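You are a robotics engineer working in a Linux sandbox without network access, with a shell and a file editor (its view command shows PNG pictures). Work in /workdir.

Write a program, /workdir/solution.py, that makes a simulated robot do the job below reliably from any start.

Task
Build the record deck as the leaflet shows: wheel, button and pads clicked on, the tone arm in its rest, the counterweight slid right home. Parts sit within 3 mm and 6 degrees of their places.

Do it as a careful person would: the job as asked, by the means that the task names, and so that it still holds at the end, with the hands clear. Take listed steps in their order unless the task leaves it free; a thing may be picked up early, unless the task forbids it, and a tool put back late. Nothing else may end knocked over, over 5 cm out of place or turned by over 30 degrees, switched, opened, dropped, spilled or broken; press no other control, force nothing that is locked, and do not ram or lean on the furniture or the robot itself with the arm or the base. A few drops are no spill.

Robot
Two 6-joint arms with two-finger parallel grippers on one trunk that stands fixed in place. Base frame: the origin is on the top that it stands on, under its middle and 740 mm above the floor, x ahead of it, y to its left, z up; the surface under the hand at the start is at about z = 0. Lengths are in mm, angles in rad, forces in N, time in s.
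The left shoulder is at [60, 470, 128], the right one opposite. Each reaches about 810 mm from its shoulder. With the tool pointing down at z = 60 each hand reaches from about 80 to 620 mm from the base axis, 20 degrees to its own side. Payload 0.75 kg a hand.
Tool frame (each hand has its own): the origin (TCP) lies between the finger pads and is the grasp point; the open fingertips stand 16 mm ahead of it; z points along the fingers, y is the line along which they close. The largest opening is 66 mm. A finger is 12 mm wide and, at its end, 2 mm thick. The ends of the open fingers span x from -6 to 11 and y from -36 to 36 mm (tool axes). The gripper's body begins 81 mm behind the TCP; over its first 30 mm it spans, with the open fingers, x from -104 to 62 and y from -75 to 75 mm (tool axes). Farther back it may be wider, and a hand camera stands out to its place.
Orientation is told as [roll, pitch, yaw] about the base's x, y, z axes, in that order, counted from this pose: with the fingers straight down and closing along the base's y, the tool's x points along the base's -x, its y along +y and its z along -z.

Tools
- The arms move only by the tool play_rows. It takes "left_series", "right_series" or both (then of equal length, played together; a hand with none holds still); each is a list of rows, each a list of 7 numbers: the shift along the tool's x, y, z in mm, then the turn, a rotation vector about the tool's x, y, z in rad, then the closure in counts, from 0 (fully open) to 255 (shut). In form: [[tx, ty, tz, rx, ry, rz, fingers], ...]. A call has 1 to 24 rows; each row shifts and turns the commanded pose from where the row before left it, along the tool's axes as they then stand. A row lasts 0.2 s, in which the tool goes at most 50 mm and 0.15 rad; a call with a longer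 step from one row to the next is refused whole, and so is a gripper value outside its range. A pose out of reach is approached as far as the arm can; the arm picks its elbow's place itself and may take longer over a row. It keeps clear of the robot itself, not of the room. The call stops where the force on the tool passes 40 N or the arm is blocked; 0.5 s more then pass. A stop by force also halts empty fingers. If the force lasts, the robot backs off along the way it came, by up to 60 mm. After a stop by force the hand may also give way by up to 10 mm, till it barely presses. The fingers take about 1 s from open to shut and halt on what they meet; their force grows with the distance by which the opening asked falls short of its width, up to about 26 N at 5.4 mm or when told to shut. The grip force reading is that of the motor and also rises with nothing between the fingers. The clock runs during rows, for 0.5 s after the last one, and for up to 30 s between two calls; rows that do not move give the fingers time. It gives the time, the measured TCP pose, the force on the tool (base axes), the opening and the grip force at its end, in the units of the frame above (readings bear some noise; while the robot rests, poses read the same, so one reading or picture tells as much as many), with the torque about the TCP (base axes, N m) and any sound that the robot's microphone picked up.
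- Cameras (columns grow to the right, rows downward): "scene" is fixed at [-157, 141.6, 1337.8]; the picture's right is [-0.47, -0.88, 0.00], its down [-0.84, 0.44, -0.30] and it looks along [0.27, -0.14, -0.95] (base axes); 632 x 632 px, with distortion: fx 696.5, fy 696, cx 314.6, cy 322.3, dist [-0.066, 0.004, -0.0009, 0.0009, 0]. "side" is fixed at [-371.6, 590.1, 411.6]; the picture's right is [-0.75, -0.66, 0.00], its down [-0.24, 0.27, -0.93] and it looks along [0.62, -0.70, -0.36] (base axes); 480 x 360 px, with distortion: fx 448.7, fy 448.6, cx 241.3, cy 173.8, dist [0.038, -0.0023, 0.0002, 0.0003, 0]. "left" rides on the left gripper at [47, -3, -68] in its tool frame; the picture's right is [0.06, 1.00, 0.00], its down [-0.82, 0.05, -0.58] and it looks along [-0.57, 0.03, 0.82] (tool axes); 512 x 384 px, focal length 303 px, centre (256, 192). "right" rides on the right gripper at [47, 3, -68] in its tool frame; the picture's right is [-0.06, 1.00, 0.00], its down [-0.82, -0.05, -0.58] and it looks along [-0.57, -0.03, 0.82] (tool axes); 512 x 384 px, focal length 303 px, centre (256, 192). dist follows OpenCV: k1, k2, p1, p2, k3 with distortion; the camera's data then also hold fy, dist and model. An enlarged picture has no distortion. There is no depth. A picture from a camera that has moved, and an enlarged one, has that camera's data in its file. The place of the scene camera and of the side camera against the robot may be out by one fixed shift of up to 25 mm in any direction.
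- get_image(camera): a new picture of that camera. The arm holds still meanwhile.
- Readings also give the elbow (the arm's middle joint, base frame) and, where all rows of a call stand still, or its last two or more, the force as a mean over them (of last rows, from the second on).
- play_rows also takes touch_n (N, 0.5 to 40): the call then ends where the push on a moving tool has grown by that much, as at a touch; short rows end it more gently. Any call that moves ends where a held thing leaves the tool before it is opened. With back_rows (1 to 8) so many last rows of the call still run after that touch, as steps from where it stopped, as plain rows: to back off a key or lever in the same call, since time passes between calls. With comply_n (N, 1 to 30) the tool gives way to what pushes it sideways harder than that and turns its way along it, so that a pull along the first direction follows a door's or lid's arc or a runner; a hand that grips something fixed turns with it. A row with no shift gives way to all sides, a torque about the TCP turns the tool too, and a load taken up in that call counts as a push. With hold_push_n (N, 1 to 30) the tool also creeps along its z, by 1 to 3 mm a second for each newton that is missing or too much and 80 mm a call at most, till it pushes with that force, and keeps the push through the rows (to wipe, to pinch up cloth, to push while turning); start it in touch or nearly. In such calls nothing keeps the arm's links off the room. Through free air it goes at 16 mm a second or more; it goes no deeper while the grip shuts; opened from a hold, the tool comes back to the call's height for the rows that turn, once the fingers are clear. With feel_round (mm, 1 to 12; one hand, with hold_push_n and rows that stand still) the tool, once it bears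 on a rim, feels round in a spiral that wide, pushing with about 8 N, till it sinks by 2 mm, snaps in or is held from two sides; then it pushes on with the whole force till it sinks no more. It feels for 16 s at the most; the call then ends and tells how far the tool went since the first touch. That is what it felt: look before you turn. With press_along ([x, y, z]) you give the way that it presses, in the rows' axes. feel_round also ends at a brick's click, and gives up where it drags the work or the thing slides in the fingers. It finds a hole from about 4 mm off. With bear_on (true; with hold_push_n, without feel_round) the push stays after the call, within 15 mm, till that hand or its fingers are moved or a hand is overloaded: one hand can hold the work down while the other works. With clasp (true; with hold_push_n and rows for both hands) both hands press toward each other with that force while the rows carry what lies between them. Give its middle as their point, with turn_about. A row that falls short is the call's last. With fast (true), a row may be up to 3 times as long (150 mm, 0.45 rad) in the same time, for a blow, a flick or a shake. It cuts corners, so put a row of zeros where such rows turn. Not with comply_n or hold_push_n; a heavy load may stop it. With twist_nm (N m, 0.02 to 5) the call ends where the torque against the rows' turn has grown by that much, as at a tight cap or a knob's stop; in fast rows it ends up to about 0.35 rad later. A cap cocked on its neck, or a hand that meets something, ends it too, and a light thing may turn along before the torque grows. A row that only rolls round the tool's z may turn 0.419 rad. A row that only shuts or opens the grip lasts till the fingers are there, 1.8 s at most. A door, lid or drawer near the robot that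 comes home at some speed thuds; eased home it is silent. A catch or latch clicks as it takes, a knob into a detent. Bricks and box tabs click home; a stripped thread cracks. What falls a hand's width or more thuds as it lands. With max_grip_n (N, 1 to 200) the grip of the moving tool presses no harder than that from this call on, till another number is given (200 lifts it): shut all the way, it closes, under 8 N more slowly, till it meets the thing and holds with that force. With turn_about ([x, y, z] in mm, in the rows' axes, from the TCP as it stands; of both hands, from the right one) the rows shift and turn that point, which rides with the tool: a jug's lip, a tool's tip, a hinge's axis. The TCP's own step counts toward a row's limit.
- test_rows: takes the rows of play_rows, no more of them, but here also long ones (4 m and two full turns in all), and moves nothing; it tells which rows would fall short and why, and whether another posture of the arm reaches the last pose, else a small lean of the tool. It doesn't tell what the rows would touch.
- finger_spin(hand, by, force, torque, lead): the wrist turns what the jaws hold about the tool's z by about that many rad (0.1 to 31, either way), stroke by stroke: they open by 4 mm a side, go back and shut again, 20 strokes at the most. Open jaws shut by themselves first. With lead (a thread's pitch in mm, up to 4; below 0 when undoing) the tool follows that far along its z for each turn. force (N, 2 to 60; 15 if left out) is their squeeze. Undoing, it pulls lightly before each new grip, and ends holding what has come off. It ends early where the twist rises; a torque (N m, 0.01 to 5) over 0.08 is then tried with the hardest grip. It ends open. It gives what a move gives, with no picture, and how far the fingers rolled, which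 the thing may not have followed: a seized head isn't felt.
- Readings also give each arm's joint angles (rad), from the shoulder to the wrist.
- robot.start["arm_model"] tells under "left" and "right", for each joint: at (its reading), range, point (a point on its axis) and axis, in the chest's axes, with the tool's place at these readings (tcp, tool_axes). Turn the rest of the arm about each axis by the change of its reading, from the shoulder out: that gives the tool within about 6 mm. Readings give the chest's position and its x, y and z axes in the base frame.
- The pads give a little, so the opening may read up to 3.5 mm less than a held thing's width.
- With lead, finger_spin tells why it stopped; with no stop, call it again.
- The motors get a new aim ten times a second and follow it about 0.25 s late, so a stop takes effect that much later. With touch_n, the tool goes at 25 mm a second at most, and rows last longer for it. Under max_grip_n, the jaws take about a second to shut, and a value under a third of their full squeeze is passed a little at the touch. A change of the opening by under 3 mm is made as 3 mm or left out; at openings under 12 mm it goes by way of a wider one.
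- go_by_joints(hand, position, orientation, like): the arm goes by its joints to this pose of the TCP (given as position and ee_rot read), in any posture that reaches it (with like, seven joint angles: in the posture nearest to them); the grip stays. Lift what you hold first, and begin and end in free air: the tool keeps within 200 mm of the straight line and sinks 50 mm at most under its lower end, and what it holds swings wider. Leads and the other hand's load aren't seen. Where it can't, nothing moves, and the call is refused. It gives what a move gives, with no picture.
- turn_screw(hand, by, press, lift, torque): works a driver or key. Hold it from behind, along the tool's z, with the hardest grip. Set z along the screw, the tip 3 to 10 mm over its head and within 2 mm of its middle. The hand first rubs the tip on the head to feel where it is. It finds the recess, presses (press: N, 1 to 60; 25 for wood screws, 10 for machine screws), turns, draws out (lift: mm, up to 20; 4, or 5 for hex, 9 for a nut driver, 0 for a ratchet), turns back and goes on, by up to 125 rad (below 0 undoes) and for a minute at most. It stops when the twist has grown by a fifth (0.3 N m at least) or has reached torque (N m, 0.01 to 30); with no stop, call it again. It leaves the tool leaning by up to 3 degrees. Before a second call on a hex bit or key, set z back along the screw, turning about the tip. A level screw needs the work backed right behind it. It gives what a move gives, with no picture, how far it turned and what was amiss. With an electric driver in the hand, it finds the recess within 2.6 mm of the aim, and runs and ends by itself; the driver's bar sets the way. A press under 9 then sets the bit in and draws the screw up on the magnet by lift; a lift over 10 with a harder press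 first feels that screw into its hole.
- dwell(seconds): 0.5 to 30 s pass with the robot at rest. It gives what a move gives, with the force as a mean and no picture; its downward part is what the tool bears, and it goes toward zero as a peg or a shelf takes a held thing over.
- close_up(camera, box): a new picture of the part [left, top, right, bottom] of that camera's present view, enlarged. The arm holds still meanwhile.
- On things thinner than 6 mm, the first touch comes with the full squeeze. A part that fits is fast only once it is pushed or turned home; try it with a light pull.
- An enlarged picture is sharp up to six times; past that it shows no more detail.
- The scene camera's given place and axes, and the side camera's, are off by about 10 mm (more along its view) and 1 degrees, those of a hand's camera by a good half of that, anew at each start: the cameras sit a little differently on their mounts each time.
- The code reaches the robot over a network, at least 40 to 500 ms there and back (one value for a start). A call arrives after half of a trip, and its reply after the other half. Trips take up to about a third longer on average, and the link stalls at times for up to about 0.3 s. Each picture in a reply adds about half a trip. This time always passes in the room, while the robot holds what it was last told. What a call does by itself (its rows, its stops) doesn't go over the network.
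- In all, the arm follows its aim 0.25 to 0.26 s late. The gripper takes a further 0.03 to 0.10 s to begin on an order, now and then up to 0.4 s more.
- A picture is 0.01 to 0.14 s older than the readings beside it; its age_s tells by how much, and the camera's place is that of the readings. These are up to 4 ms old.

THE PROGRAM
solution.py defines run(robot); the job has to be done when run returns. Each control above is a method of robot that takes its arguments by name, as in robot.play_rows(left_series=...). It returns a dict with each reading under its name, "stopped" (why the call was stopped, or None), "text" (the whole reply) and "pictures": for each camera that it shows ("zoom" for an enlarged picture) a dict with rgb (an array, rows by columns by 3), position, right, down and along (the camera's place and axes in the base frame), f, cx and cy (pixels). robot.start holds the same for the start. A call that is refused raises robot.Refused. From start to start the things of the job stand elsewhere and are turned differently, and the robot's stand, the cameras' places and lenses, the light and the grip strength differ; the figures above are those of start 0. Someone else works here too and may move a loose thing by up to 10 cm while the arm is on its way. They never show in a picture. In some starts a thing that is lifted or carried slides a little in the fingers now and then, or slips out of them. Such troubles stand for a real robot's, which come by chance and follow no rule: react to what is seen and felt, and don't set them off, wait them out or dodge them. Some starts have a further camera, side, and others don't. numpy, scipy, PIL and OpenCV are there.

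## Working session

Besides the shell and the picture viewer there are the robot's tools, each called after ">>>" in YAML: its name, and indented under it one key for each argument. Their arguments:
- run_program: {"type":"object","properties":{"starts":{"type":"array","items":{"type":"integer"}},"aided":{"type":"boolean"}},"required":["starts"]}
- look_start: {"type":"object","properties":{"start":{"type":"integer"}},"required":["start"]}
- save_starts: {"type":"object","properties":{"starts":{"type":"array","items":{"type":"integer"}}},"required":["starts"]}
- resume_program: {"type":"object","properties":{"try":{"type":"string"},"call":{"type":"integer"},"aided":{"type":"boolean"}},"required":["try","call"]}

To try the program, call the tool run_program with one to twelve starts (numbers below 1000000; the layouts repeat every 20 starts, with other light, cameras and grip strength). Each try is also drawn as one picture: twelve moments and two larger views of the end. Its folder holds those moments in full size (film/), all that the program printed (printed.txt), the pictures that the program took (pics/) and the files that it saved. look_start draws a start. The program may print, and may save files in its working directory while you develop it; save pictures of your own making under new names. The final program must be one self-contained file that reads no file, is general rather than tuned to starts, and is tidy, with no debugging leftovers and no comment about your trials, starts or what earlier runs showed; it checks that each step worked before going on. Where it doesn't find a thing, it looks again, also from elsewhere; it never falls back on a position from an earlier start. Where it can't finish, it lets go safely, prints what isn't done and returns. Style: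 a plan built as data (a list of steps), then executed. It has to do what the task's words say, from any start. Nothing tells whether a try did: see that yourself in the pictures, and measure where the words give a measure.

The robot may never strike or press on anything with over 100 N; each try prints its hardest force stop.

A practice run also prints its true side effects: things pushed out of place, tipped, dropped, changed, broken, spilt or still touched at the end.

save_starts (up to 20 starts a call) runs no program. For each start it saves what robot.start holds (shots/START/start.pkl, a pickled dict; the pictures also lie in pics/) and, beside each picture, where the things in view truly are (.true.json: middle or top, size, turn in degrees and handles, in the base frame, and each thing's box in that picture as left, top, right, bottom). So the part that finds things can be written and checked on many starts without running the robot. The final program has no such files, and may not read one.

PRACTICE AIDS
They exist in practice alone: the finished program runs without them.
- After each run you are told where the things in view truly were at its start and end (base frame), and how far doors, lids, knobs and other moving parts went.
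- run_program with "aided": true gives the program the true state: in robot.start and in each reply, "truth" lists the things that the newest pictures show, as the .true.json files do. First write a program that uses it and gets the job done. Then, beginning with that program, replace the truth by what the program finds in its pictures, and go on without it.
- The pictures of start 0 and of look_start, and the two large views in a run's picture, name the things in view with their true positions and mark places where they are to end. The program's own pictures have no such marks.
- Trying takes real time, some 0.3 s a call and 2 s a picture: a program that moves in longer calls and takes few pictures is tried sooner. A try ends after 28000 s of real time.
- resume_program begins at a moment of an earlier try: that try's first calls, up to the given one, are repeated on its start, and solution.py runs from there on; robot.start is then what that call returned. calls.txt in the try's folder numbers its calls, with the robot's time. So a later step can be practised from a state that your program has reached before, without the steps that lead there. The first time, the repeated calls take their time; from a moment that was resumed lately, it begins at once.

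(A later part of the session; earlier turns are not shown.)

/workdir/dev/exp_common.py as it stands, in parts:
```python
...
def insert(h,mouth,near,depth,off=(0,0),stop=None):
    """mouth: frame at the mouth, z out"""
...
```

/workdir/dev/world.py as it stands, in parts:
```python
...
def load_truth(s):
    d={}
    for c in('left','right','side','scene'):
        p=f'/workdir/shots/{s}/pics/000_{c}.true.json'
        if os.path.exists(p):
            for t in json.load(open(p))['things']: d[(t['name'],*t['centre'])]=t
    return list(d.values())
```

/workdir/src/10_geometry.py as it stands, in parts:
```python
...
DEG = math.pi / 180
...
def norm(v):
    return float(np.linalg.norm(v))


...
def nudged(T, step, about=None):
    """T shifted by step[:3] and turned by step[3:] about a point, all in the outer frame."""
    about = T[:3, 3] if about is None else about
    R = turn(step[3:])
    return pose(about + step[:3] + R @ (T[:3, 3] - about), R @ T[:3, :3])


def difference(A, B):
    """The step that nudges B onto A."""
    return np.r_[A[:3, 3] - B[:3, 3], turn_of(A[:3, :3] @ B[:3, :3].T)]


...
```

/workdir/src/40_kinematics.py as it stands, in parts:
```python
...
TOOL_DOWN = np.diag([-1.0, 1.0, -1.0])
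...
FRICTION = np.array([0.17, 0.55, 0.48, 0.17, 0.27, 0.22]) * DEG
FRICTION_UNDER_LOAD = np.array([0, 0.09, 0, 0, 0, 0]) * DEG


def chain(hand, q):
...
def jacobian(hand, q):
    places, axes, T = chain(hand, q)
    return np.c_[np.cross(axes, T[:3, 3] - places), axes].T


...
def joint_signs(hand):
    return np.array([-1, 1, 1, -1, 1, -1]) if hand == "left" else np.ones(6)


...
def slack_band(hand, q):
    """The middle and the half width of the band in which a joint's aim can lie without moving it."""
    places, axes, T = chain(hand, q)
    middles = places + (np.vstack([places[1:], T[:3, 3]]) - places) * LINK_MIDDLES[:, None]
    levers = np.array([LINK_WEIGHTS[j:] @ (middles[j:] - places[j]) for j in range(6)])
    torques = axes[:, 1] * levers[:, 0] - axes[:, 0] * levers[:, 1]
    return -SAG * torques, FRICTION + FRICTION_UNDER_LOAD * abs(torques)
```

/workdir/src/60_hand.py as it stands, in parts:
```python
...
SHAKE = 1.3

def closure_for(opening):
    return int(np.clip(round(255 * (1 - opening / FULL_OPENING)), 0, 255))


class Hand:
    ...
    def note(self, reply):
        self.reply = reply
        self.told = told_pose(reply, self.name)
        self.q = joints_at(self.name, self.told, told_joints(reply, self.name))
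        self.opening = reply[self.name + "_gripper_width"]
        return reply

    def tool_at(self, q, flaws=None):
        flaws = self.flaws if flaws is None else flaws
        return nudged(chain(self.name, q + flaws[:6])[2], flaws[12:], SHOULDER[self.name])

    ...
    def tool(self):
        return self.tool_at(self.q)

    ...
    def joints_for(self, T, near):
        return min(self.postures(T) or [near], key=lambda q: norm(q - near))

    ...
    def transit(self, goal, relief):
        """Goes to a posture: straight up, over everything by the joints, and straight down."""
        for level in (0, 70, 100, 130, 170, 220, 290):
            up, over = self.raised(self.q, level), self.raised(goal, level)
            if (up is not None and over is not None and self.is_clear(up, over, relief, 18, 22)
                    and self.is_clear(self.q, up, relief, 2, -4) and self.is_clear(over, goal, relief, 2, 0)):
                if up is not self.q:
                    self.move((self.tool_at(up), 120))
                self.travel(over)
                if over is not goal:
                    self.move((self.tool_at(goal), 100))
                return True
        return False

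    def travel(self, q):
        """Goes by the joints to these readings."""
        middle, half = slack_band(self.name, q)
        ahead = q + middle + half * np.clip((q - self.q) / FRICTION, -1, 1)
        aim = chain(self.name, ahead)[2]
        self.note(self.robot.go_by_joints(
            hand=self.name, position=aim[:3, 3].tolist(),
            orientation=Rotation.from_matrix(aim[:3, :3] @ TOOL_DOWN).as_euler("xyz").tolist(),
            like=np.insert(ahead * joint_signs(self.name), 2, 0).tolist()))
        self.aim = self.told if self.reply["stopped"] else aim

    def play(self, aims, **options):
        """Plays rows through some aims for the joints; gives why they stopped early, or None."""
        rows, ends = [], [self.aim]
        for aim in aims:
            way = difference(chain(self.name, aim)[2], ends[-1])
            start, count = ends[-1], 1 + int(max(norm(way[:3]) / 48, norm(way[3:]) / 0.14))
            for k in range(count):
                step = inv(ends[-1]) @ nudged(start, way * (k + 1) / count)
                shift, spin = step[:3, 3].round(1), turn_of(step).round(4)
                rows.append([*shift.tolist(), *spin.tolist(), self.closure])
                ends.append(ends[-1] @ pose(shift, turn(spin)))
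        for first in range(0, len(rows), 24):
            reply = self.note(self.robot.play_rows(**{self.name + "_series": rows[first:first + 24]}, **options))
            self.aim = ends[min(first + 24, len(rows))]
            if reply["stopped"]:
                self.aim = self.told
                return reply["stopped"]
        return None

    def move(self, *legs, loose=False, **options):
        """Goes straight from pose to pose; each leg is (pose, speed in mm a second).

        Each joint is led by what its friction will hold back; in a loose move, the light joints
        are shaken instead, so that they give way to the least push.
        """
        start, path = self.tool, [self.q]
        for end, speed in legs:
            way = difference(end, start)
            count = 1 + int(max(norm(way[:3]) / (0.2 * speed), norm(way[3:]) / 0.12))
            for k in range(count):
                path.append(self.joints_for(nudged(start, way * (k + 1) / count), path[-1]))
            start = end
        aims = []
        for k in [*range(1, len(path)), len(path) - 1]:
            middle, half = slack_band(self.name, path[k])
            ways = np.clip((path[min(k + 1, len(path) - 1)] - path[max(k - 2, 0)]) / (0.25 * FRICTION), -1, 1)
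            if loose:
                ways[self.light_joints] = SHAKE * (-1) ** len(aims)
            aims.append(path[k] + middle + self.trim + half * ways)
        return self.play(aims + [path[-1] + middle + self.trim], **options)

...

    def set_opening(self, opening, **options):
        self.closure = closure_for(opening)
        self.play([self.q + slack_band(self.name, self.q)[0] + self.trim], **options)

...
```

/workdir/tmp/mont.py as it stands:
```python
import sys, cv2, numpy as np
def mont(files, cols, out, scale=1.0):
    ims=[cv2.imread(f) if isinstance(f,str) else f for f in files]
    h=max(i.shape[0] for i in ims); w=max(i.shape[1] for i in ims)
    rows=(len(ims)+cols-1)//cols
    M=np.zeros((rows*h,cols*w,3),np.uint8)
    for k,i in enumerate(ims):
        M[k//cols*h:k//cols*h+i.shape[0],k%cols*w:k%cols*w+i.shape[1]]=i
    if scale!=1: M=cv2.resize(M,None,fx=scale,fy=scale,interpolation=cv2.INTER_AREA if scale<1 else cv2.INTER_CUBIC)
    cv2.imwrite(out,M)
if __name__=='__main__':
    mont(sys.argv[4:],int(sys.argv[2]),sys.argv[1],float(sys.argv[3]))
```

```bash
cd /workdir; cat dev/exp_common.py; cat dev/exp8.py dev/exp1.py dev/world.py dev/plan1.py; cat build.sh L
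```

```text
import pickle, time, os, sys, traceback
np.set_printoptions(precision=2,suppress=True,linewidth=200)
U6=np.array([1,1,1,DEG,DEG,DEG])
_LOG=open('log.txt','w',buffering=1)
def say(*a): print(*a,file=_LOG)
class Spy:
    def __init__(s,robot): s.r=robot; s.start=robot.start; s.Refused=robot.Refused; s.n=0; s.log=[]; s.loud=False; s.strict=True
    def __getattr__(s,name):
        f=getattr(s.r,name)
        def call(**kw):
            s.n+=1; r=f(**kw)
            s.log.append((name,kw,{k:v for k,v in r.items() if k not in('pictures',)}))
            extra=' '.join(l for l in r['text'].split('\n') if not l.startswith(('left_','right_','chest','clock','left joints','right joints'))).strip()
            if s.loud and extra and name not in('get_image','close_up'): say('   #',s.n,name,{k:v for k,v in kw.items() if 'series' not in k and k not in('like','position','orientation')},'|',extra[:500])
            if s.strict and (r['stopped'] or 'out of reach' in r['text']): raise RuntimeError('stop')
            return r
        return call
def view_pose(hand,target,yaw,lean,dist):
    R=turn(Z*yaw)@turn(-Y*lean)@TOOL_DOWN; C=R@hand.told_mount[:3,:4]
    return pose(np.array(target)-C[:,2]*dist-C[:,3],R)
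def azimuth(hand,p): d=np.array(p)-SHOULDER[hand.name]; return math.atan2(d[1],d[0])
PARK={'left':pose((330,560,260),TOOL_DOWN),'right':pose((330,-560,260),TOOL_DOWN)}
def fixtures(P):
    return [Thing('post',Shape(turned((32,600))),pose()),Thing('leaflet',Shape(*[block((194+16*k,-270,0),(386,270,44*(k+1))) for k in range(6)]),shifted(P,-Z*38))]+[Thing('base',Shape(turned((105,25),(70,90))),pose(SHOULDER[n]*(1,1,0))) for n in SHOULDER]
def go(hand,T,relief):
    q=hand.posture(T)
    ok=q is not None and hand.transit(q,relief)
    if not ok: say('cannot go',hand.name,T[:3,3],q)
    return ok
def fit_fingers(hand,v):
    keep=v.covered; v.covered=0*keep; sh=finger_ends(hand.opening); best=[]
    for d in(-6,0,6):
        F=slide(sh,shifted(v.tool,v.camera[:3,2]*d),v,10,0.7); best.append(fit(sh,F,[v],spread(4,.015),2.5,0.5))
    v.covered=keep
    return max(best,key=lambda b:b[1])
def calibrate(hands,plinth):
    cal=Calibration(hands,plinth); relief=Relief(fixtures(plinth)+[Thing('all',Shape(block((-200,-480,0),(290,480,85))),shifted(plinth,-Z*38))])
    for h in hands: go(h,PARK[h.name],relief)
    for h in hands:
        side=1 if h.name=='left' else -1
        for k,(off,yaw,lean,dist) in enumerate((((0,30),0,0,280),((-10,60),50,-5,250),((0,30),-50,0,260),((10,-30),0,25,300),((0,90),20,-15,260),((0,-40),-10,5,250))):
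            tgt=apply(plinth,(off[0],off[1]*side,0)); T=view_pose(h,tgt,azimuth(h,tgt)+yaw*DEG,lean*DEG,dist)
            if not go(h,T,relief): continue
            v=h.look()
            if k in(0,4):
                F,s,inf=fit_fingers(h,v)
                cal.add(h,v,F,inf,spread(.2,1.5*DEG),True); say('fingers',round(s,2),difference(F,v.tool)/U6)
                if k==0: cal.solve(); v.tool=h.tool_at(v.q); v.camera=v.tool@h.mount(); v.covered*=0; v.cover(fingers(h.opening),v.tool)
            P=slide(PLINTH,cal.plinth,v,45,3); P,s,inf=fit(PLINTH,P,[v],spread(15,.06),10,2); P,s,inf=fit(PLINTH,P,[v],spread(15,.06),1.5,1)
            say(h.name,k,round(s,2),difference(P,cal.plinth)/U6)
            if s>.25: cal.add(h,v,P,inf,spread(.15,.04*DEG)); m=cal.solve()
        say(m,'\n',h.flaws/np.r_[[DEG]*6,U6,U6],cal.plinth[:3,3],heading(cal.plinth)/DEG)
        go(h,PARK[h.name],relief)
    return cal,relief
def run(robot):
    robot=Spy(robot); t0=time.time()
    try: experiment(robot)
    except Exception: say(traceback.format_exc()); print('FAILED',traceback.format_exc()[-300:])
    pickle.dump(robot.log,open('calls.pkl','wb')); say('calls',robot.n,'real',time.time()-t0)
SH={'bearing':BEARING,'spindle':SPINDLE,'spoked':PLATTER,'pillar':PILLAR,'arm rest':REST,'tone':TONE_ARM,'weight':WEIGHT,'wheel':WHEEL,'button':BUTTON,'pad':PAD}
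def restore(robot,path):
    st=pickle.load(open(path,'rb')); robot.start=dict(robot.start); robot.start['pictures']=pickle.load(open('/workdir/shots/0/start.pkl','rb'))['pictures']
    hands=[Hand(robot,n) for n in('left','right')]
    for h,f,m,a in zip(hands,st['flaws'],st['mounts'],st['aims']): h.flaws,h.told_mount,h.aim=f,m,a
    for h,c in zip(hands,st.get('closures',(0,0))): h.closure=c
    if 'things' in st: return hands,st['things'],st
    p=[t for t in st['truth'] if 'plinth' in t['name']][0]['centre']; W=st['plinth']@inv(pose((p[0],p[1],38)))
    th={'plinth':Thing('plinth',PLINTH,st['plinth'])}
    for i,f in enumerate(fixtures(st['plinth'])): th['fix%d'%i]=f
    for t in st['truth']:
        T=pose(t['centre'][:2]+[t['foot_top_z'][0]],turn(Z*(t['yaw']+90)*DEG))
        if 'board' in t['name']: k='board%d'%(t['centre'][1]>0); th[k]=Thing(k,LEFT_BOARD if t['centre'][1]>0 else RIGHT_BOARD,W@T)
        for k,sh in SH.items():
            if k in t['name']:
                if k=='tone': T=T@pose((54,0,3))
                if k=='weight' or t['tilt']: T=pose(t['centre'],turn(Z*t['yaw']*DEG)@(swing(Z,Y) if k=='weight' else turn(-Y*t['tilt']*DEG)))@pose((0,0,-sh.corners[:,2].max()/2))
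                while k in th: k+='_'
                th[k]=Thing(k,sh,W@T)
    return hands,th,st
def grasp_of(point,spin,lean,bite):
    R=turn(Z*spin)@turn(Y*lean)@TOOL_DOWN
    return pose(np.array(point)-R@(3.7,0,14.8-bite),R)
_N=[0]
def snap(v,items,tag):
    im=np.clip(255*(v.rgb[:,:,::-1]/255)**.7,0,255).astype(np.uint8).copy()
    for shape,T in items:
        for p in seen_edges(shape,T,v,.5)[1]: x,y=np.round(p).astype(int); im[y,x]=(255,0,255)
    _N[0]+=1; cv2.putText(im,tag,(4,14),0,.5,(0,255,255),1); cv2.imwrite('v%02d_%s.png'%(_N[0],tag),im)
    pickle.dump((tag,v.rgb.astype(np.uint8),v.f,v.centre,v.camera,v.covered,[T for _,T in items],getattr(v,'tool',None)),open('v%02d_%s.pkl'%(_N[0],tag),'wb'))
def around(pts,m): return np.vstack([pts+d for d in m*np.vstack([np.eye(3),-np.eye(3)])])
def report(h,tag,T=None):
    r=h.reply; n=h.name
    say('  ',tag,'err',(difference(h.tool,T)/U6).round(1) if T is not None else '','open',r[n+'_gripper_width'])
def others(th,*ex): return [t for t in th.values() if t not in ex]
def pick(h,th,t,G,opening,reach=4):
    rel=Relief(th.values()); h.set_opening(opening)
    T=t.T@G; assert go(h,T@pose((0,0,-55)),rel)
    v=h.look(around(t.corners,6)); ax=t.T[:3,2]; old=t.T
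    t.T,s,_=fit(t.shape,t.T,[v],spread(3,.01,.03 if t.name in('spoked','tone','arm rest') else 1e-4,axis=ax,rise=1.5),reach,.6,hidden_by(others(th,t)))
    say('seen',t.name,round(s,2),difference(t.T,old)/U6); snap(v,[(t.shape,t.T)],'see')
    T=t.T@G; h.move((T@pose((0,0,-16)),60),(T,30)); report(h,'at',T)
    h.set_opening(0); report(h,'shut',T)
    h.load,h.load_pose=t,inv(h.tool)@t.T
def lift(h,d=50):
    T=shifted(h.tool,Z*d); h.move((T,60)); report(h,'lifted',T)
def in_hand(h,tag='hand'):
    t=h.load; v=h.look(around(apply(h.tool@h.load_pose,t.shape.corners),3)); T0=v.tool@h.load_pose
    T,s,inf=fit(t.shape,T0,[v],spread(2,.05,.03 if t.name in('spoked','tone','arm rest') else 1e-4,axis=T0[:3,2]),2,.4,about=apply(v.tool,(3.7,0,10)))
    P=inv(v.tool)@T; say('in hand',round(s,2),'pos',P[:3,3],'tilt',P[:2,2]/DEG); h.load_pose=P; snap(v,[(t.shape,T)],tag)
def see_target(h,th,rec,mouth,Tfinal):
    rel=Relief(others(th,h.load)); R=Tfinal[:3,:3]
    assert go(h,pose(mouth-R@(8,30,105),R),rel)
    vs=[h.look(),h.look(around(mouth[None],22))]
    for v in vs: v.cover(h.load.shape,v.tool@h.load_pose)
    old=rec.T; rec.T,s,_=fit(rec.shape,rec.T,vs,spread(1.5,.003,.01,axis=rec.T[:3,2],rise=1),1.5,.8,hidden_by(others(th,rec,h.load)),about=mouth)
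    say('target',rec.name,round(s,2),'mouth moved',apply(rec.T@inv(old),mouth)-mouth,difference(rec.T,old)[3:]/DEG); snap(vs[0],[(rec.shape,rec.T)],'tgt'); snap(vs[1],[(rec.shape,rec.T)],'tgt')
def tool_for(h,seat,near):
    """tool pose that puts the load's axis on the seat's, nearest to a tool pose"""
    P=near@h.load_pose; R=swing(P[:3,2],seat[:3,2])
    return pose(seat[:3,3],R@P[:3,:3])@inv(h.load_pose)
def tip(h,seat,tag):
    P=inv(seat)@h.tool@h.load_pose; r=h.reply; n=h.name
    say('  ',tag,'tip',P[:3,3],'tilt',P[:2,2]/DEG,'lag',difference(h.aim,h.told)[:3],'F',r[n+'_ft_force'],'open',r[n+'_gripper_width'],'t',r['clock'],r['stopped'] or '')
    return P[:3,3]
def fmt(v): return '('+' '.join('%.1f'%x for x in v)+')'
def tipv(h,seat): return (inv(seat)@h.tool@h.load_pose)[:3,3]
def insert(h,mouth,near,depth,off=(0,0),stop=None):
    """mouth: frame at the mouth, z out"""
    log=[]; ax=mouth[:3,2]; aim=shifted(mouth,mouth[:3,:3]@(*off,0))
    def note(t): log.append(t+fmt(tipv(h,mouth))+('F%.0f'%(h.reply[h.name+'_ft_force']@ax) if t in'dbg' else ''))
    T=tool_for(h,aim,near); h.move((shifted(T,ax*25),60),(shifted(T,ax*6),25)); note('h')
    def plan(z):
        P=(h.tool@h.load_pose)[:3,3]; js=[1]+h.light_joints; d=np.zeros(6)
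        d[js]=np.linalg.solve(h.levers(P)[:,js],apply(aim,(0,0,z))-P); return d
    for k in range(6):
        p=tipv(h,aim)
        d=plan(p[2]); d[1]=0; want=h.q+d; h.ease(d); note('s'); h.trim[h.light_joints]+=.6*(want-h.q)[h.light_joints]
        if norm(tipv(h,aim)[:2])<.35: break
    h.ease(plan(-4),9); note('d')
    for k in range(3):
        if tipv(h,aim)[2]<-2.6: break
        h.ease(plan(tipv(h,aim)[2]-3),9,1.6+.4*k); note('b')
    z=tipv(h,aim)[2]
    if z<-2.6:
        h.move((shifted(h.tool,mouth[:3,:3]@(np.array([0,0,-(stop or depth+1)])-tipv(h,mouth))),15),loose=True); note('g')
    say('OFF',off,' '.join(log),'trim',h.trim[[0,3,4]]/DEG); return z<-2.6
def experiment(robot):
    hands,th,st=restore(robot,'/workdir/runs/011_start0/state.pkl'); L,h=hands; robot.loud=True
    name,rec,at,depth,tipz,bite,op=('bearing','plinth',(*BEARING_AT,-22),22,24.5,7,44); lean=20*DEG
    t=th[name]; az=azimuth(h,t.T[:3,3]); t.T=pose(t.T[:3,3]); rec=th[rec]
    pick(h,th,t,grasp_of((0,0,tipz),az,-lean,bite),op); lift(h,60); in_hand(h)
    S=pose(at); seat=rec.T@S; az=azimuth(h,seat[:3,3]); near=pose((0,0,0),turn(Z*az)@turn(-Y*lean)@TOOL_DOWN)
    see_target(h,th,rec,apply(seat,(0,0,depth)),tool_for(h,seat,near)); mouth=rec.T@S@pose((0,0,depth),turn(Z*az)); say('CALL',robot.n)
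    for off in((0,0),(.8,0),(-.8,0),(0,.8),(0,-.8),(1.4,0),(-1.4,0),(0,1.4),(0,-1.4),(0,0)):
        in_hand(h); insert(h,mouth,near,depth,off,8)
        T=shifted(h.tool,Z*12); h.move((T,20),loose=True); h.move((shifted(T,Z*25),60))
def experiment(robot):
    tr={t['name']:t for t in robot.start['truth']}; hands=[Hand(robot,n) for n in('left','right')]
    cal,relief=calibrate(hands,pose([*tr['record deck plinth']['centre'][:2],DECK_HEIGHT]))
    say('CALIBRATED at call',robot.n)
    views=[]
    state=dict(views=views,flaws=[h.flaws for h in hands],mounts=[h.told_mount for h in hands],plinth=cal.plinth,truth=robot.start['truth'],aims=[h.aim for h in hands],call=robot.n)
    for h,sg in zip(hands,(1,-1)):
        c=cal.plinth[:3,3]+[30,280*sg,-30]
        for off,yaw,lean in(((0,0),0,-25),((40,0),0,5),((-40,0),-40*sg,-10),((0,0),60*-sg,0)):
            if not go(h,view_pose(h,c+[*off,0],yaw*DEG,lean*DEG,290),relief): continue
            v=h.look(); views.append((h.name,v.rgb.astype(np.uint8),v.f,v.centre,v.camera,v.covered))
            for dx in(-70,70):
                v=h.look(c+[dx,0,0]+np.array([[-70,-100,0],[70,100,0],[-70,100,0],[70,-100,0]])*.8); views.append((h.name,v.rgb.astype(np.uint8),v.f,v.centre,v.camera,v.covered))
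        go(h,PARK[h.name],relief)
    pickle.dump(state,open('state.pkl','wb'))
NAMES={'bearing':'bearing','spindle':'spindle','spoked':'platter','pillar':'pillar','arm rest':'rest','tone':'tone arm','weight':'weight','wheel':'wheel','button':'button','pad':'pad'}
def true_things(truth,W=np.eye(4)):
    th={}
    for t in truth:
        T=pose(t['centre'][:2]+[t['foot_top_z'][0]],turn(Z*(t['yaw']+90)*DEG))
        if 'plinth' in t['name']: th['plinth']=Thing('plinth',PLINTH,W@shifted(T,Z*38))
        elif 'leaflet' in t['name']: th['leaflet']=Thing('leaflet',Shape(*[block((-97+8*k,-212,0),(97,212,22.2*(k+1))) for k in range(12)]),W@T)
        elif 'board' in t['name']: k='left board' if t['centre'][1]>0 else 'right board'; th[k]=Thing(k,LEFT_BOARD if t['centre'][1]>0 else RIGHT_BOARD,W@T)
        for key,k in NAMES.items():
            if key in t['name']:
                sh=KINDS[k].shape
                if k=='tone arm': T=T@pose((54,0,3))
                elif k=='weight' or t['tilt']:
                    R=turn(Z*t['yaw']*DEG)@turn(-Y*t['tilt']*DEG)
                    if k=='weight': R=R@swing(Z,Y) if t['foot_top_z'][1]-t['foot_top_z'][0]>15 else np.eye(3)
                    T=pose(t['centre'],R)@pose(-KINDS[k].middle)
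                n=k
                if k=='pad': n='pad %d'%(1+sum(x.startswith('pad') for x in th))
                th[n]=Thing(n,sh,W@T)
    th['post']=Thing('post',Shape(turned((32,600))),pose())
    for n in SHOULDER: th[n+' base']=Thing(n+' base',Shape(turned((105,25),(70,90))),pose(SHOULDER[n]*(1,1,0)))
    return th
def load_truth(s):
    d={}
    for c in('left','right','side','scene'):
        p=f'/workdir/shots/{s}/pics/000_{c}.true.json'
        if os.path.exists(p):
            for t in json.load(open(p))['things']: d[(t['name'],*t['centre'])]=t
    return list(d.values())
exec(open('/workdir/dev/lib.py').read()); exec(open('/workdir/dev/world.py').read())
class R: pass
print({k:len(v.grasps) for k,v in KINDS.items()})
for s in map(int,sys.argv[1:]):
    r=R(); r.start=pickle.load(open(f'shots/{s}/start.pkl','rb')); hands=[Hand(r,n) for n in('left','right')]
    th=true_things(load_truth(s)); out=[]; t0=time.time()
    for st in PLAN:
        if st.part not in th: out.append(st.part+' ?'); continue
        t=th[st.part]; k=kind_of(st.part); seat=th[st.onto].T@st.seat; rel=Relief([x for x in th.values() if x is not t])
        c=best_carry(hands,k,t.T,[seat@S for S in k.turns],rel,seat[:3,2],min(10,st.depth-6))
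        out.append(st.part[:4]+(' NONE' if c is None else ' %s%.0f(%.0f,%.0f) l%.0f'%(c.hand.name[0],c.cost,c.take.cost,c.leave.cost,angle_between(c.grasp.tool[:3,2],-Z)/DEG)+(' s%d'%c.leave.short if c.leave.short else '')))
        t.T=seat
    print(s,'%.0fs'%(time.time()-t0),'|'.join(out),flush=True)
#!/bin/bash
# usage: build.sh [extra files...]  -> solution.py
cd /workdir
python3 - "$@" <<'PY'
import glob,sys
parts=[open(f).read().rstrip('\n') for f in sorted(glob.glob('src/*.py'))+sys.argv[1:]]
open('solution.py','w').write('\n\n\n'.join(parts)+'\n')
PY
python3 -m py_compile solution.py && wc -l solution.py
#!/bin/bash
# L [run-glob] [lines] : head of the newest log
d=${1:-$(ls -d /workdir/runs/* | tail -1)}; [ -d "$d" ] || d=$(ls -d /workdir/runs/$1* | tail -1)
echo $d; head -n ${2:-45} $d/log.txt | cut -c1-${3:-240}
```

```bash
cd /workdir; cat dev/lib.py; ls shots/0 shots/0/pics; python3 -c "
import json
d=json.load(open('shots/0/pics/000_scene.true.json'))
print(type(d))
for t in (d if isinstance(d,list) else d.get('things',d)): print(str(t)[:330])
" | head -40
```

```text
import glob, json, os, sys, pickle, time
import numpy as np, cv2
np.set_printoptions(precision=3,suppress=True,linewidth=170)
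for _f in sorted(glob.glob('/workdir/src/*.py')):
    exec(compile(open(_f).read(),_f,'exec'))
sys.path.insert(0,'/workdir/tmp')
from mont import mont
def loadpic(path):
    path=path[:-4] if path.endswith('.png') else path
    d=json.load(open(path+'.json')); d={k:(np.array(v) if isinstance(v,list) else v) for k,v in d.items()}
    d['rgb']=cv2.imread(path+'.png')[:,:,::-1].copy(); return d
def draw(view,items,scale=1,step=0.5):
    im=np.clip(view.rgb[:,:,::-1],0,255).astype(np.uint8).copy()
    if scale!=1: im=cv2.resize(im,None,fx=scale,fy=scale,interpolation=cv2.INTER_CUBIC)
    for it in items:
        shape,T=it[:2]; col=it[2] if len(it)>2 else (255,0,255)
        _,px,_=seen_edges(shape,T,view,step)
        for p in px:
            x,y=np.round((p+.5)*scale-.5).astype(int); im[y,x]=col
    return im
def darkmask(view):
    g=cv2.GaussianBlur(view.rgb.max(2),(0,0),1.5)<45
    n,l,st,_=cv2.connectedComponentsWithStats(g.astype(np.uint8))
    m=np.isin(l,[i for i in range(1,n) if st[i,4]>4000]).astype(np.uint8)
    view.covered=cv2.dilate(m,np.ones((15,15),np.uint8))
def shape_fit(make,par,free,items,iters=6,step=0.7,width=3.0,slack=None,verbose=True,hidden=None):
    """items: list of [view(s),T]; jointly fits shape parameters and poses. make(par)->Shape"""
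    par=dict(par); slack=spread(20,0.2) if slack is None else slack; st=np.linalg.inv(slack)
    T0=[i[1].copy() for i in items]
    for it in range(iters):
        H=np.eye(len(free))*1.0; g=np.zeros(len(free)); keepers=[]; res=[]
        for item,Ta in zip(items,T0):
            st=np.linalg.inv(item[2] if len(item)>2 else slack)
            views,T=item[:2]; views=views if isinstance(views,list) else [views]
            A=st.copy(); B=np.zeros((6,len(free))); a=-st@difference(T,Ta)
            for view in views:
                eye=apply(inv(T),view.eye); ex=getattr(view,'extra',{})
                sh=make({**par,**ex}); others=[make({**par,**ex,k:par[k]+0.02}) for k in free]
                def raw(s):
                    ps=[x.outline(eye,step) for x in s.solids]; return [np.vstack(p) for p in zip(*ps)]
                P,Tn=raw(sh); seen=~sh.hides(P,eye)&(sh.depth(P)<0.06); P,Tn=P[seen],Tn[seen]
                W=apply(T,P); px,nn,keep=view.trace(W,Tn@T[:3,:3].T); P,Tn,W,px,nn=P[keep],Tn[keep],W[keep],px[keep],nn[keep]
                if len(P)<5: continue
                rows=edge_rows(view,W,nn,T[:3,3]); cols=[]
                from scipy.spatial import cKDTree
                for o in others:
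                    Q,_=raw(o); _,ix=cKDTree(Q).query(P); d=Q[ix]-P; d-=Tn*(d*Tn).sum(1)[:,None]
                    d[np.linalg.norm(d,axis=1)>0.06]=0
                    cols.append((rows[:,:3]*(d@T[:3,:3].T)).sum(1)/0.02)
                C=np.array(cols).T
                wd=width*(2 if it<iters//3 else 1)
                pl,sg=edge_peaks(view,px,nn,1.5*wd); w=sg*np.exp(-.5*(pl/(wd*.45))**2); tg=(w*pl).sum(1)/(w.sum(1)+1e-9); tr=w.max(1)/(w.max(1)+.25)
                A+=rows.T@(rows*tr[:,None]); B+=rows.T@(C*tr[:,None]); a+=rows.T@(tr*tg); H+=C.T@(C*tr[:,None]); g+=C.T@(tr*tg); res.append((tr*tg**2).sum()/tr.sum())
            Ai=np.linalg.inv(A); H-=B.T@Ai@B; g-=B.T@Ai@a; keepers.append((Ai,B,a))
        d=np.linalg.solve(H,g)
        for k,x in zip(free,d): par[k]+=x
        for item,(Ai,B,a) in zip(items,keepers): item[1]=nudged(item[1],Ai@(a-B@d))
    if verbose:
        sd=np.sqrt(np.diag(np.linalg.inv(H)))
        print('rms px',np.sqrt(np.mean(res)).round(3),' '.join(f'{k}={par[k]:.2f}({s:.2f})' for k,s in zip(free,sd)))
    return par

def weight_torques(hand, q):
    places, axes, T = chain(hand, q)
    middles = places + (np.vstack([places[1:], T[:3, 3]]) - places) * np.array([[0, 0.7, 0.5, 0.5, 0.5, -0.3]]).T
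    weights = np.array([0, 0.8, 0.33, 0.4, 0.12, 0.55]) * 9.81e-3
    levers = np.array([weights[j:] @ (middles[j:] - places[j]) for j in range(6)])
    return axes[:, 1] * levers[:, 0] - axes[:, 0] * levers[:, 1]
U6=np.array([1,1,1,DEG,DEG,DEG])
def mkview(rec):
    name,rgb,f,c,cam,cov=rec[:6]
    v=View(dict(rgb=rgb,f=f,cx=c[0]+.5,cy=c[1]+.5,position=cam[:3,3],right=cam[:3,0],down=cam[:3,1],along=cam[:3,2])); v.covered=cov; v.name=name; return v
def truth_frame(state):
    p=[t for t in state['truth'] if 'plinth' in t['name']][0]['centre']
    return state['plinth']@inv(pose((p[0],p[1],38)))
def ortho(v,T,z,half=(160,130),s=3):
    a,b=np.meshgrid(np.arange(half[0]*s,-half[0]*s,-1)/s,np.arange(half[1]*s,-half[1]*s,-1)/s,indexing='ij')
    P=apply(T,np.stack([a,b,0*a+z],-1)); im=cv2.remap(v.rgb[:,:,::-1].astype(np.uint8),v.pixels(P).astype(np.float32),None,cv2.INTER_CUBIC)
    for k in range(-200,201,20):
        for j in range(-200,201,20): cv2.circle(im,((half[1]-j)*s,(half[0]-k)*s),2 if k%100 or j%100 else 4,(255,0,0),-1)
    return im
shots/0:
pics
start.pkl

shots/0/pics:
000_left.json
000_left.png
000_left.true.json
000_right.json
000_right.png
000_right.true.json
000_scene.json
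000_scene.png
000_scene.true.json
000_side.json
000_side.png
000_side.true.json
<class 'dict'>
{'name': 'brass bearing', 'centre': [186.0, -220.0, 24.0], 'size': [24.0, 23.0, 31.0], 'yaw': -107.0, 'tilt': 0, 'foot_top_z': [8.0, 39.0], 'box': [384, 281, 397, 296]}
{'name': 'platter spindle', 'centre': [419.0, -274.0, 45.0], 'size': [20.0, 20.0, 73.0], 'yaw': -104.0, 'tilt': 0, 'foot_top_z': [8.0, 81.0], 'box': [351, 172, 362, 192]}
{'name': 'spoked platter', 'centre': [340.0, 250.0, 31.0], 'size': [176.0, 176.0, 21.0], 'yaw': -90.0, 'tilt': 0, 'foot_top_z': [20.0, 41.0], 'box': [98, 290, 188, 372]}
{'name': 'arm pillar', 'centre': [434.0, -340.0, 44.0], 'size': [24.0, 24.0, 72.0], 'yaw': 39.0, 'tilt': 0, 'foot_top_z': [8.0, 80.0], 'box': [374, 153, 386, 174]}
{'name': 'arm rest', 'centre': [395.0, -235.0, 44.0], 'size': [17.0, 16.0, 72.0], 'yaw': -90.0, 'tilt': 0, 'foot_top_z': [8.0, 80.0], 'box': [341, 187, 351, 207]}
{'name': 'silver tone arm', 'centre': [306.0, -375.0, 30.0], 'size': [22.0, 176.0, 23.0], 'yaw': -90.0, 'tilt': 0, 'foot_top_z': [19.0, 42.0], 'box': [403, 173, 452, 244]}
{'name': 'counterweight', 'centre': [357.0, -269.0, 19.0], 'size': [22.0, 12.0, 22.0], 'yaw': 109.0, 'tilt': 0, 'foot_top_z': [8.0, 30.0], 'box': [362, 206, 374, 218]}
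{'name': 'drive wheel', 'centre': [131.0, -294.0, 12.0], 'size': [23.0, 23.0, 30.0], 'yaw': 165.0, 'tilt': 90, 'foot_top_z': [0.0, 23.0], 'box': [428, 290, 441, 306]}
{'name': 'cream start button', 'centre': [322.0, -310.0, 17.0], 'size': [26.0, 26.0, 17.0], 'yaw': -84.0, 'tilt': 0, 'foot_top_z': [8.0, 25.0], 'box': [388, 211, 401, 225]}
{'name': 'red record pad', 'centre': [151.0, 316.0, 10.0], 'size': [22.0, 22.0, 12.0], 'yaw': 73.0, 'tilt': 28, 'foot_top_z': [-2.0, 22.0], 'box': [149, 428, 160, 441]}
{'name': 'red record pad', 'centre': [42.0, 289.0, 6.0], 'size': [22.0, 22.0, 12.0], 'yaw': -117.0, 'tilt': 0, 'foot_top_z': [0.0, 12.0], 'box': [186, 473, 199, 486]}
{'name': 'red record pad', 'centre': [204.0, 147.0, 14.0], 'size': [22.0, 22.0, 12.0], 'yaw': -2.0, 'tilt': 0, 'foot_top_z': [8.0, 20.0], 'box': [216, 363, 227, 375]}
{'name': 'record deck plinth', 'centre': [270.0, -30.0, 26.0], 'size': [270.0, 200.0, 52.0], 'yaw': -90.0, 'tilt': 0, 'foot_top_z': [0.0, 52.0], 'box': [202, 226, 370, 373]}
{'name': 'leaflet', 'centre': [562.0, 11.0, 133.0], 'size': [420.0, 193.0, 265.0], 'yaw': -90.0, 'tilt': 0, 'foot_top_z': [0.0, 265.0], 'box': [61, 57, 314, 277]}
{'name': 'parts board', 'centre': [300.0, -310.0, 17.0], 'size': [220.0, 280.0, 34.0], 'yaw': -90.0, 'tilt': 0, 'foot_top_z': [0.0, 34.0], 'box': [320, 154, 480, 309]}
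{'name': 'parts board', 'centre': [300.0, 250.0, 14.0], 'size': [220.0, 280.0, 28.0], 'yaw': -90.0, 'tilt': 0, 'foot_top_z': [0.0, 28.0], 'box': [76, 282, 235, 442]}
```

View /workdir/start0/pics/000_scene.png

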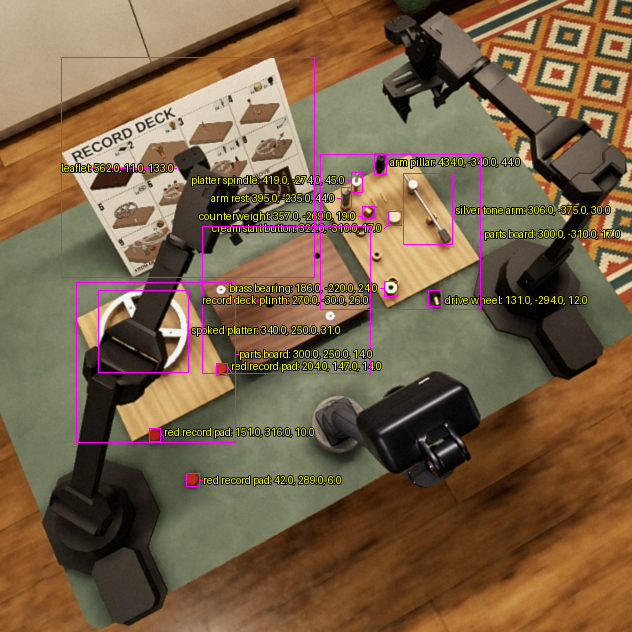

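```bash
cd /workdir; cat > /tmp/odd.py <<'E'
exec(open('/workdir/dev/lib.py').read()); exec(open('/workdir/dev/world.py').read())
for s in range(20):
    o=[]
    for t in load_truth(s):
        if t['tilt'] and not ('wheel' in t['name'] and t['tilt']==90): o.append('%s t%d y%d z%s'%(t['name'].split()[-1],t['tilt'],t['yaw'],[int(x) for x in t['foot_top_z']]))
    print(s,len(load_truth(s)),'; '.join(o))
E
python3 /tmp/odd.py; python3 - <<'E'
import pickle
l=pickle.load(open(sorted(__import__('glob').glob('/workdir/runs/022*/calls.pkl'))[0],'rb'))
print(l[-1][2].keys()); print(l[-1][2]['text'][:900])
E
```

```text
0 16 pad t28 y73 z[-2, 22]
1 16 bearing t81 y-9 z[-4, 24]; pillar t95 y-2 z[-9, 31]
2 16 
3 16 pillar t34 y-49 z[-3, 75]; wheel t99 y-169 z[-1, 28]
4 16 bearing t81 y-170 z[-8, 29]; spindle t92 y-180 z[-5, 25]; counterweight t90 y-77 z[0, 12]
5 16 spindle t90 y-179 z[-4, 24]; counterweight t90 y100 z[0, 12]
6 16 pad t33 y-111 z[-2, 24]
7 16 
8 16 spindle t38 y104 z[-5, 67]; pillar t95 y98 z[-6, 28]
9 16 counterweight t11 y-113 z[7, 33]; pad t28 y164 z[-2, 22]
10 16 
11 16 pillar t95 y-81 z[-9, 31]; wheel t101 y-173 z[0, 28]; pad t38 y-66 z[-3, 25]
12 16 bearing t98 y173 z[-2, 30]
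13 16 
14 16 
15 16 pillar t33 y29 z[-3, 75]; pad t26 y103 z[-1, 21]
16 16 
17 16 
18 16 bearing t180 y-65 z[0, 31]
19 16 bearing t81 y6 z[-8, 29]; spindle t90 y-80 z[-4, 24]
dict_keys(['stopped', 'text', 'clock', 'left_position', 'left_ee_rot', 'left_ft_force', 'left_wrist_torque', 'left_gripper_width', 'left_grip_force', 'left_joint angles', 'left_elbow', 'right_position', 'right_ee_rot', 'right_ft_force', 'right_wrist_torque', 'right_gripper_width', 'right_grip_force', 'right_joint angles', 'right_elbow', "right joints allow a turn about the tool's z of", 'chest position', 'chest axes'])
clock: 234.8
left_position: [323.9, 557.4, 255.6]
left_ee_rot: [-0.017, 0.037, -0.016]
left_ft_force: [0.1, 0.2, -0.4]
left_wrist_torque: [0.03, 0.01, 0.02]
left_gripper_width: 66.0
left_grip_force: 0.1
left_joint angles: [-0.323, -0.239, 0.0, 1.738, 0.003, 1.684, -0.339]
left_elbow: [48.0, 466.1, 434.0]
right_position: [267.7, 9.0, 99.9]
right_ee_rot: [-0.026, -0.585, 1.175]
right_ft_force: [0.8, 1.4, -1.1]
right_wrist_torque: [-0.03, 0.06, -0.01]
right_gripper_width: 22.2
right_grip_force: 26.1
right_joint angles: [1.171, 0.29, 0.0, 1.738, -0.047, 0.531, 0.035]
right_elbow: [116.1, -339.1, 399.2]
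right joints allow a turn about the tool's z of: [2.967, -2.967]
chest position: [-0.0, 0.0, 128.0]
chest axes: [[1.0, 0.0, 0.0], [0.0, 1.0, 0.0], [0.0, 0.0, 1.0]]
```

```bash
cd /workdir; python3 - <<'E'
import re
p='src/60_hand.py'; s=open(p).read()
old=s[s.index('    def move(self, *legs'):s.index('    def set_opening(')]
new='''    def move(self, *legs, loose=(), **options):
        """Goes straight from pose to pose; each leg is (pose, speed in mm a second).

        Each joint is led by what its friction will hold back, but the loose ones are shaken
        instead, so that they give way to the least push.
        """
        start, path = self.tool, [self.q]
        for end, speed in legs:
            way = difference(end, start)
            count = 1 + int(max(norm(way[:3]) / (0.2 * speed), norm(way[3:]) / 0.12))
            for k in range(count):
                path.append(self.joints_for(nudged(start, way * (k + 1) / count), path[-1]))
            start = end
        aims = []
        for k in [*range(1, len(path)), len(path) - 1]:
            middle, half = slack_band(self.name, path[k])
            ways = np.clip((path[min(k + 1, len(path) - 1)] - path[max(k - 2, 0)]) / (0.25 * FRICTION), -1, 1)
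            ways[list(loose)] = SHAKE * (-1) ** len(aims)
            aims.append(path[k] + middle + self.trim + half * ways)
        self.play(aims + [path[-1] + middle + self.trim], **options)

    def levers(self, point):
        """How a point that rides with the tool moves, and how the tool turns, with each joint."""
        J = jacobian(self.name, self.q)
        return np.vstack([J[:3] + np.cross(J[3:].T, point - self.tool[:3, 3]).T, J[3:]])

    def ease(self, change, loose, rows=6, shake=SHAKE):
        """Changes the posture by a little while the loose joints are shaken free of their friction."""
        middle, half = slack_band(self.name, self.q)
        change = change * min(1.0, 3 * DEG / (abs(change).max() + 1e-9))
        ways, rest = np.sign(change), self.q + middle + self.trim
        aims = []
        for k in range(rows):
            ways[loose] = shake * (-1) ** k
            aims.append(rest + change * min(1, (k + 1) / (rows - 3)) + half * ways)
        self.play(aims + [rest + change])

    def push(self, point, force):
        """Presses with a force (a vector) on what the tool touches at a point, then eases off."""
        rest = self.q + slack_band(self.name, self.q)[0]
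        bend = 1e-3 * (force @ self.levers(point)[:3]) / STIFFNESS
        self.play([rest + bend * share for share in (0.3, 0.5, 0.7, 0.85, 1, 1, 1, 0.6, 0.3)])

'''
s=s.replace(old,new)
s=s.replace('''        """Plays rows through some aims for the joints; gives why they stopped early, or None."""''','''        """Plays rows through some aims for the joints."""''')
s=s.replace('''            reply = self.note(self.robot.play_rows(**{self.name + "_series": rows[first:first + 24]}, **options))
            self.aim = ends[min(first + 24, len(rows))]
            if reply["stopped"]:
                self.aim = self.told
                return reply["stopped"]
        return None
''','''            reply = self.robot.play_rows(**{self.name + "_series": rows[first:first + 24]}, **options)
            self.arrive(reply, ends[min(first + 24, len(rows))])

    def arrive(self, reply, aim):
        self.note(reply)
        self.aim = self.told if reply["stopped"] else aim
        if reply["stopped"]:
            raise Setback(f"the {self.name} arm was stopped: {reply['stopped']}")
''')
s=s.replace('''        self.note(self.robot.go_by_joints(
            hand=self.name, position=aim[:3, 3].tolist(),
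            orientation=Rotation.from_matrix(aim[:3, :3] @ TOOL_DOWN).as_euler("xyz").tolist(),
            like=np.insert(ahead * joint_signs(self.name), 2, 0).tolist()))
        self.aim = self.told if self.reply["stopped"] else aim
''','''        self.arrive(self.robot.go_by_joints(
            hand=self.name, position=aim[:3, 3].tolist(),
            orientation=Rotation.from_matrix(aim[:3, :3] @ TOOL_DOWN).as_euler("xyz").tolist(),
            like=np.insert(ahead * joint_signs(self.name), 2, 0).tolist()), aim)
''')
s=s.replace('''def closure_for(''','''class Setback(Exception):
    """Something went otherwise than planned."""


def closure_for(''')
s=s.replace('''                if over is not goal:
                    self.move((self.tool_at(goal), 100))
                return True
        return False
''','''                if over is not goal:
                    self.move((self.tool_at(goal), 100))
                return
        raise Setback(f"the {self.name} arm has no clear way")
''')
open(p,'w').write(s)
p='src/40_kinematics.py'; s=open(p).read()
s=s.replace("FRICTION_UNDER_LOAD = np.array([0, 0.09, 0, 0, 0, 0]) * DEG\n","FRICTION_UNDER_LOAD = np.array([0, 0.09, 0, 0, 0, 0]) * DEG\nSTIFFNESS = np.array([4, 5.1, 4.3, 1.25, 1.25, 1.25]) / DEG\n")
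s+='''

def steering(levers, axis):
    """Two light joints that steer a point across an axis, and the least lever that they have."""
    across = levers[:3] - np.outer(axis, axis @ levers[:3])
    pairs = [(pair, np.linalg.svd(across[:, pair], compute_uv=False)[-1]) for pair in ([3, 4], [0, 4], [0, 3])]
    return pairs[0] if pairs[0][1] > 85 else max(pairs, key=lambda pair: pair[1])
'''
open(p,'w').write(s)
E
grep -n "stopped" runs/021*/log.txt | head -5 | cut -c1-250; python3 - <<'E'
import pickle,glob
for f in sorted(glob.glob('/workdir/runs/*/calls.pkl')):
    for n,k,r in pickle.load(open(f,'rb')):
        if r['stopped']: print(f[-22:],n,repr(r['stopped'])[:100]); break
E
```

```text
6:   # 8 go_by_joints {'hand': 'right'} | stopped (right hand): the held thing left the tool; the commanded pose is now the measured one
112:   # 124 play_rows {} | stops so far: 1 stopped in row 1 (right hand): the arm was blocked; the commanded pose is now the measured one
178:   # 188 play_rows {} | stops so far: 2 stopped in row 2 (right hand): the arm was blocked (arm near the robot's body); the commanded pose is now the measured one
194:   # 203 play_rows {} | right hand out of reach, approached as far as the arm can: row 2 (row 2: the arm would meet the robot's body; short by 9.0 mm and 0.052 rad) stops so far: 3 stopped in row 2 (right hand): the arm was blocked (arm near the 
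s/013_start0/calls.pkl play_rows 'stopped in row 3 (right hand): it sank and bears again, or is held from two sides; the commanded po
s/021_start0/calls.pkl go_by_joints 'stopped (right hand): the held thing left the tool; the commanded pose is now the measured one'
```

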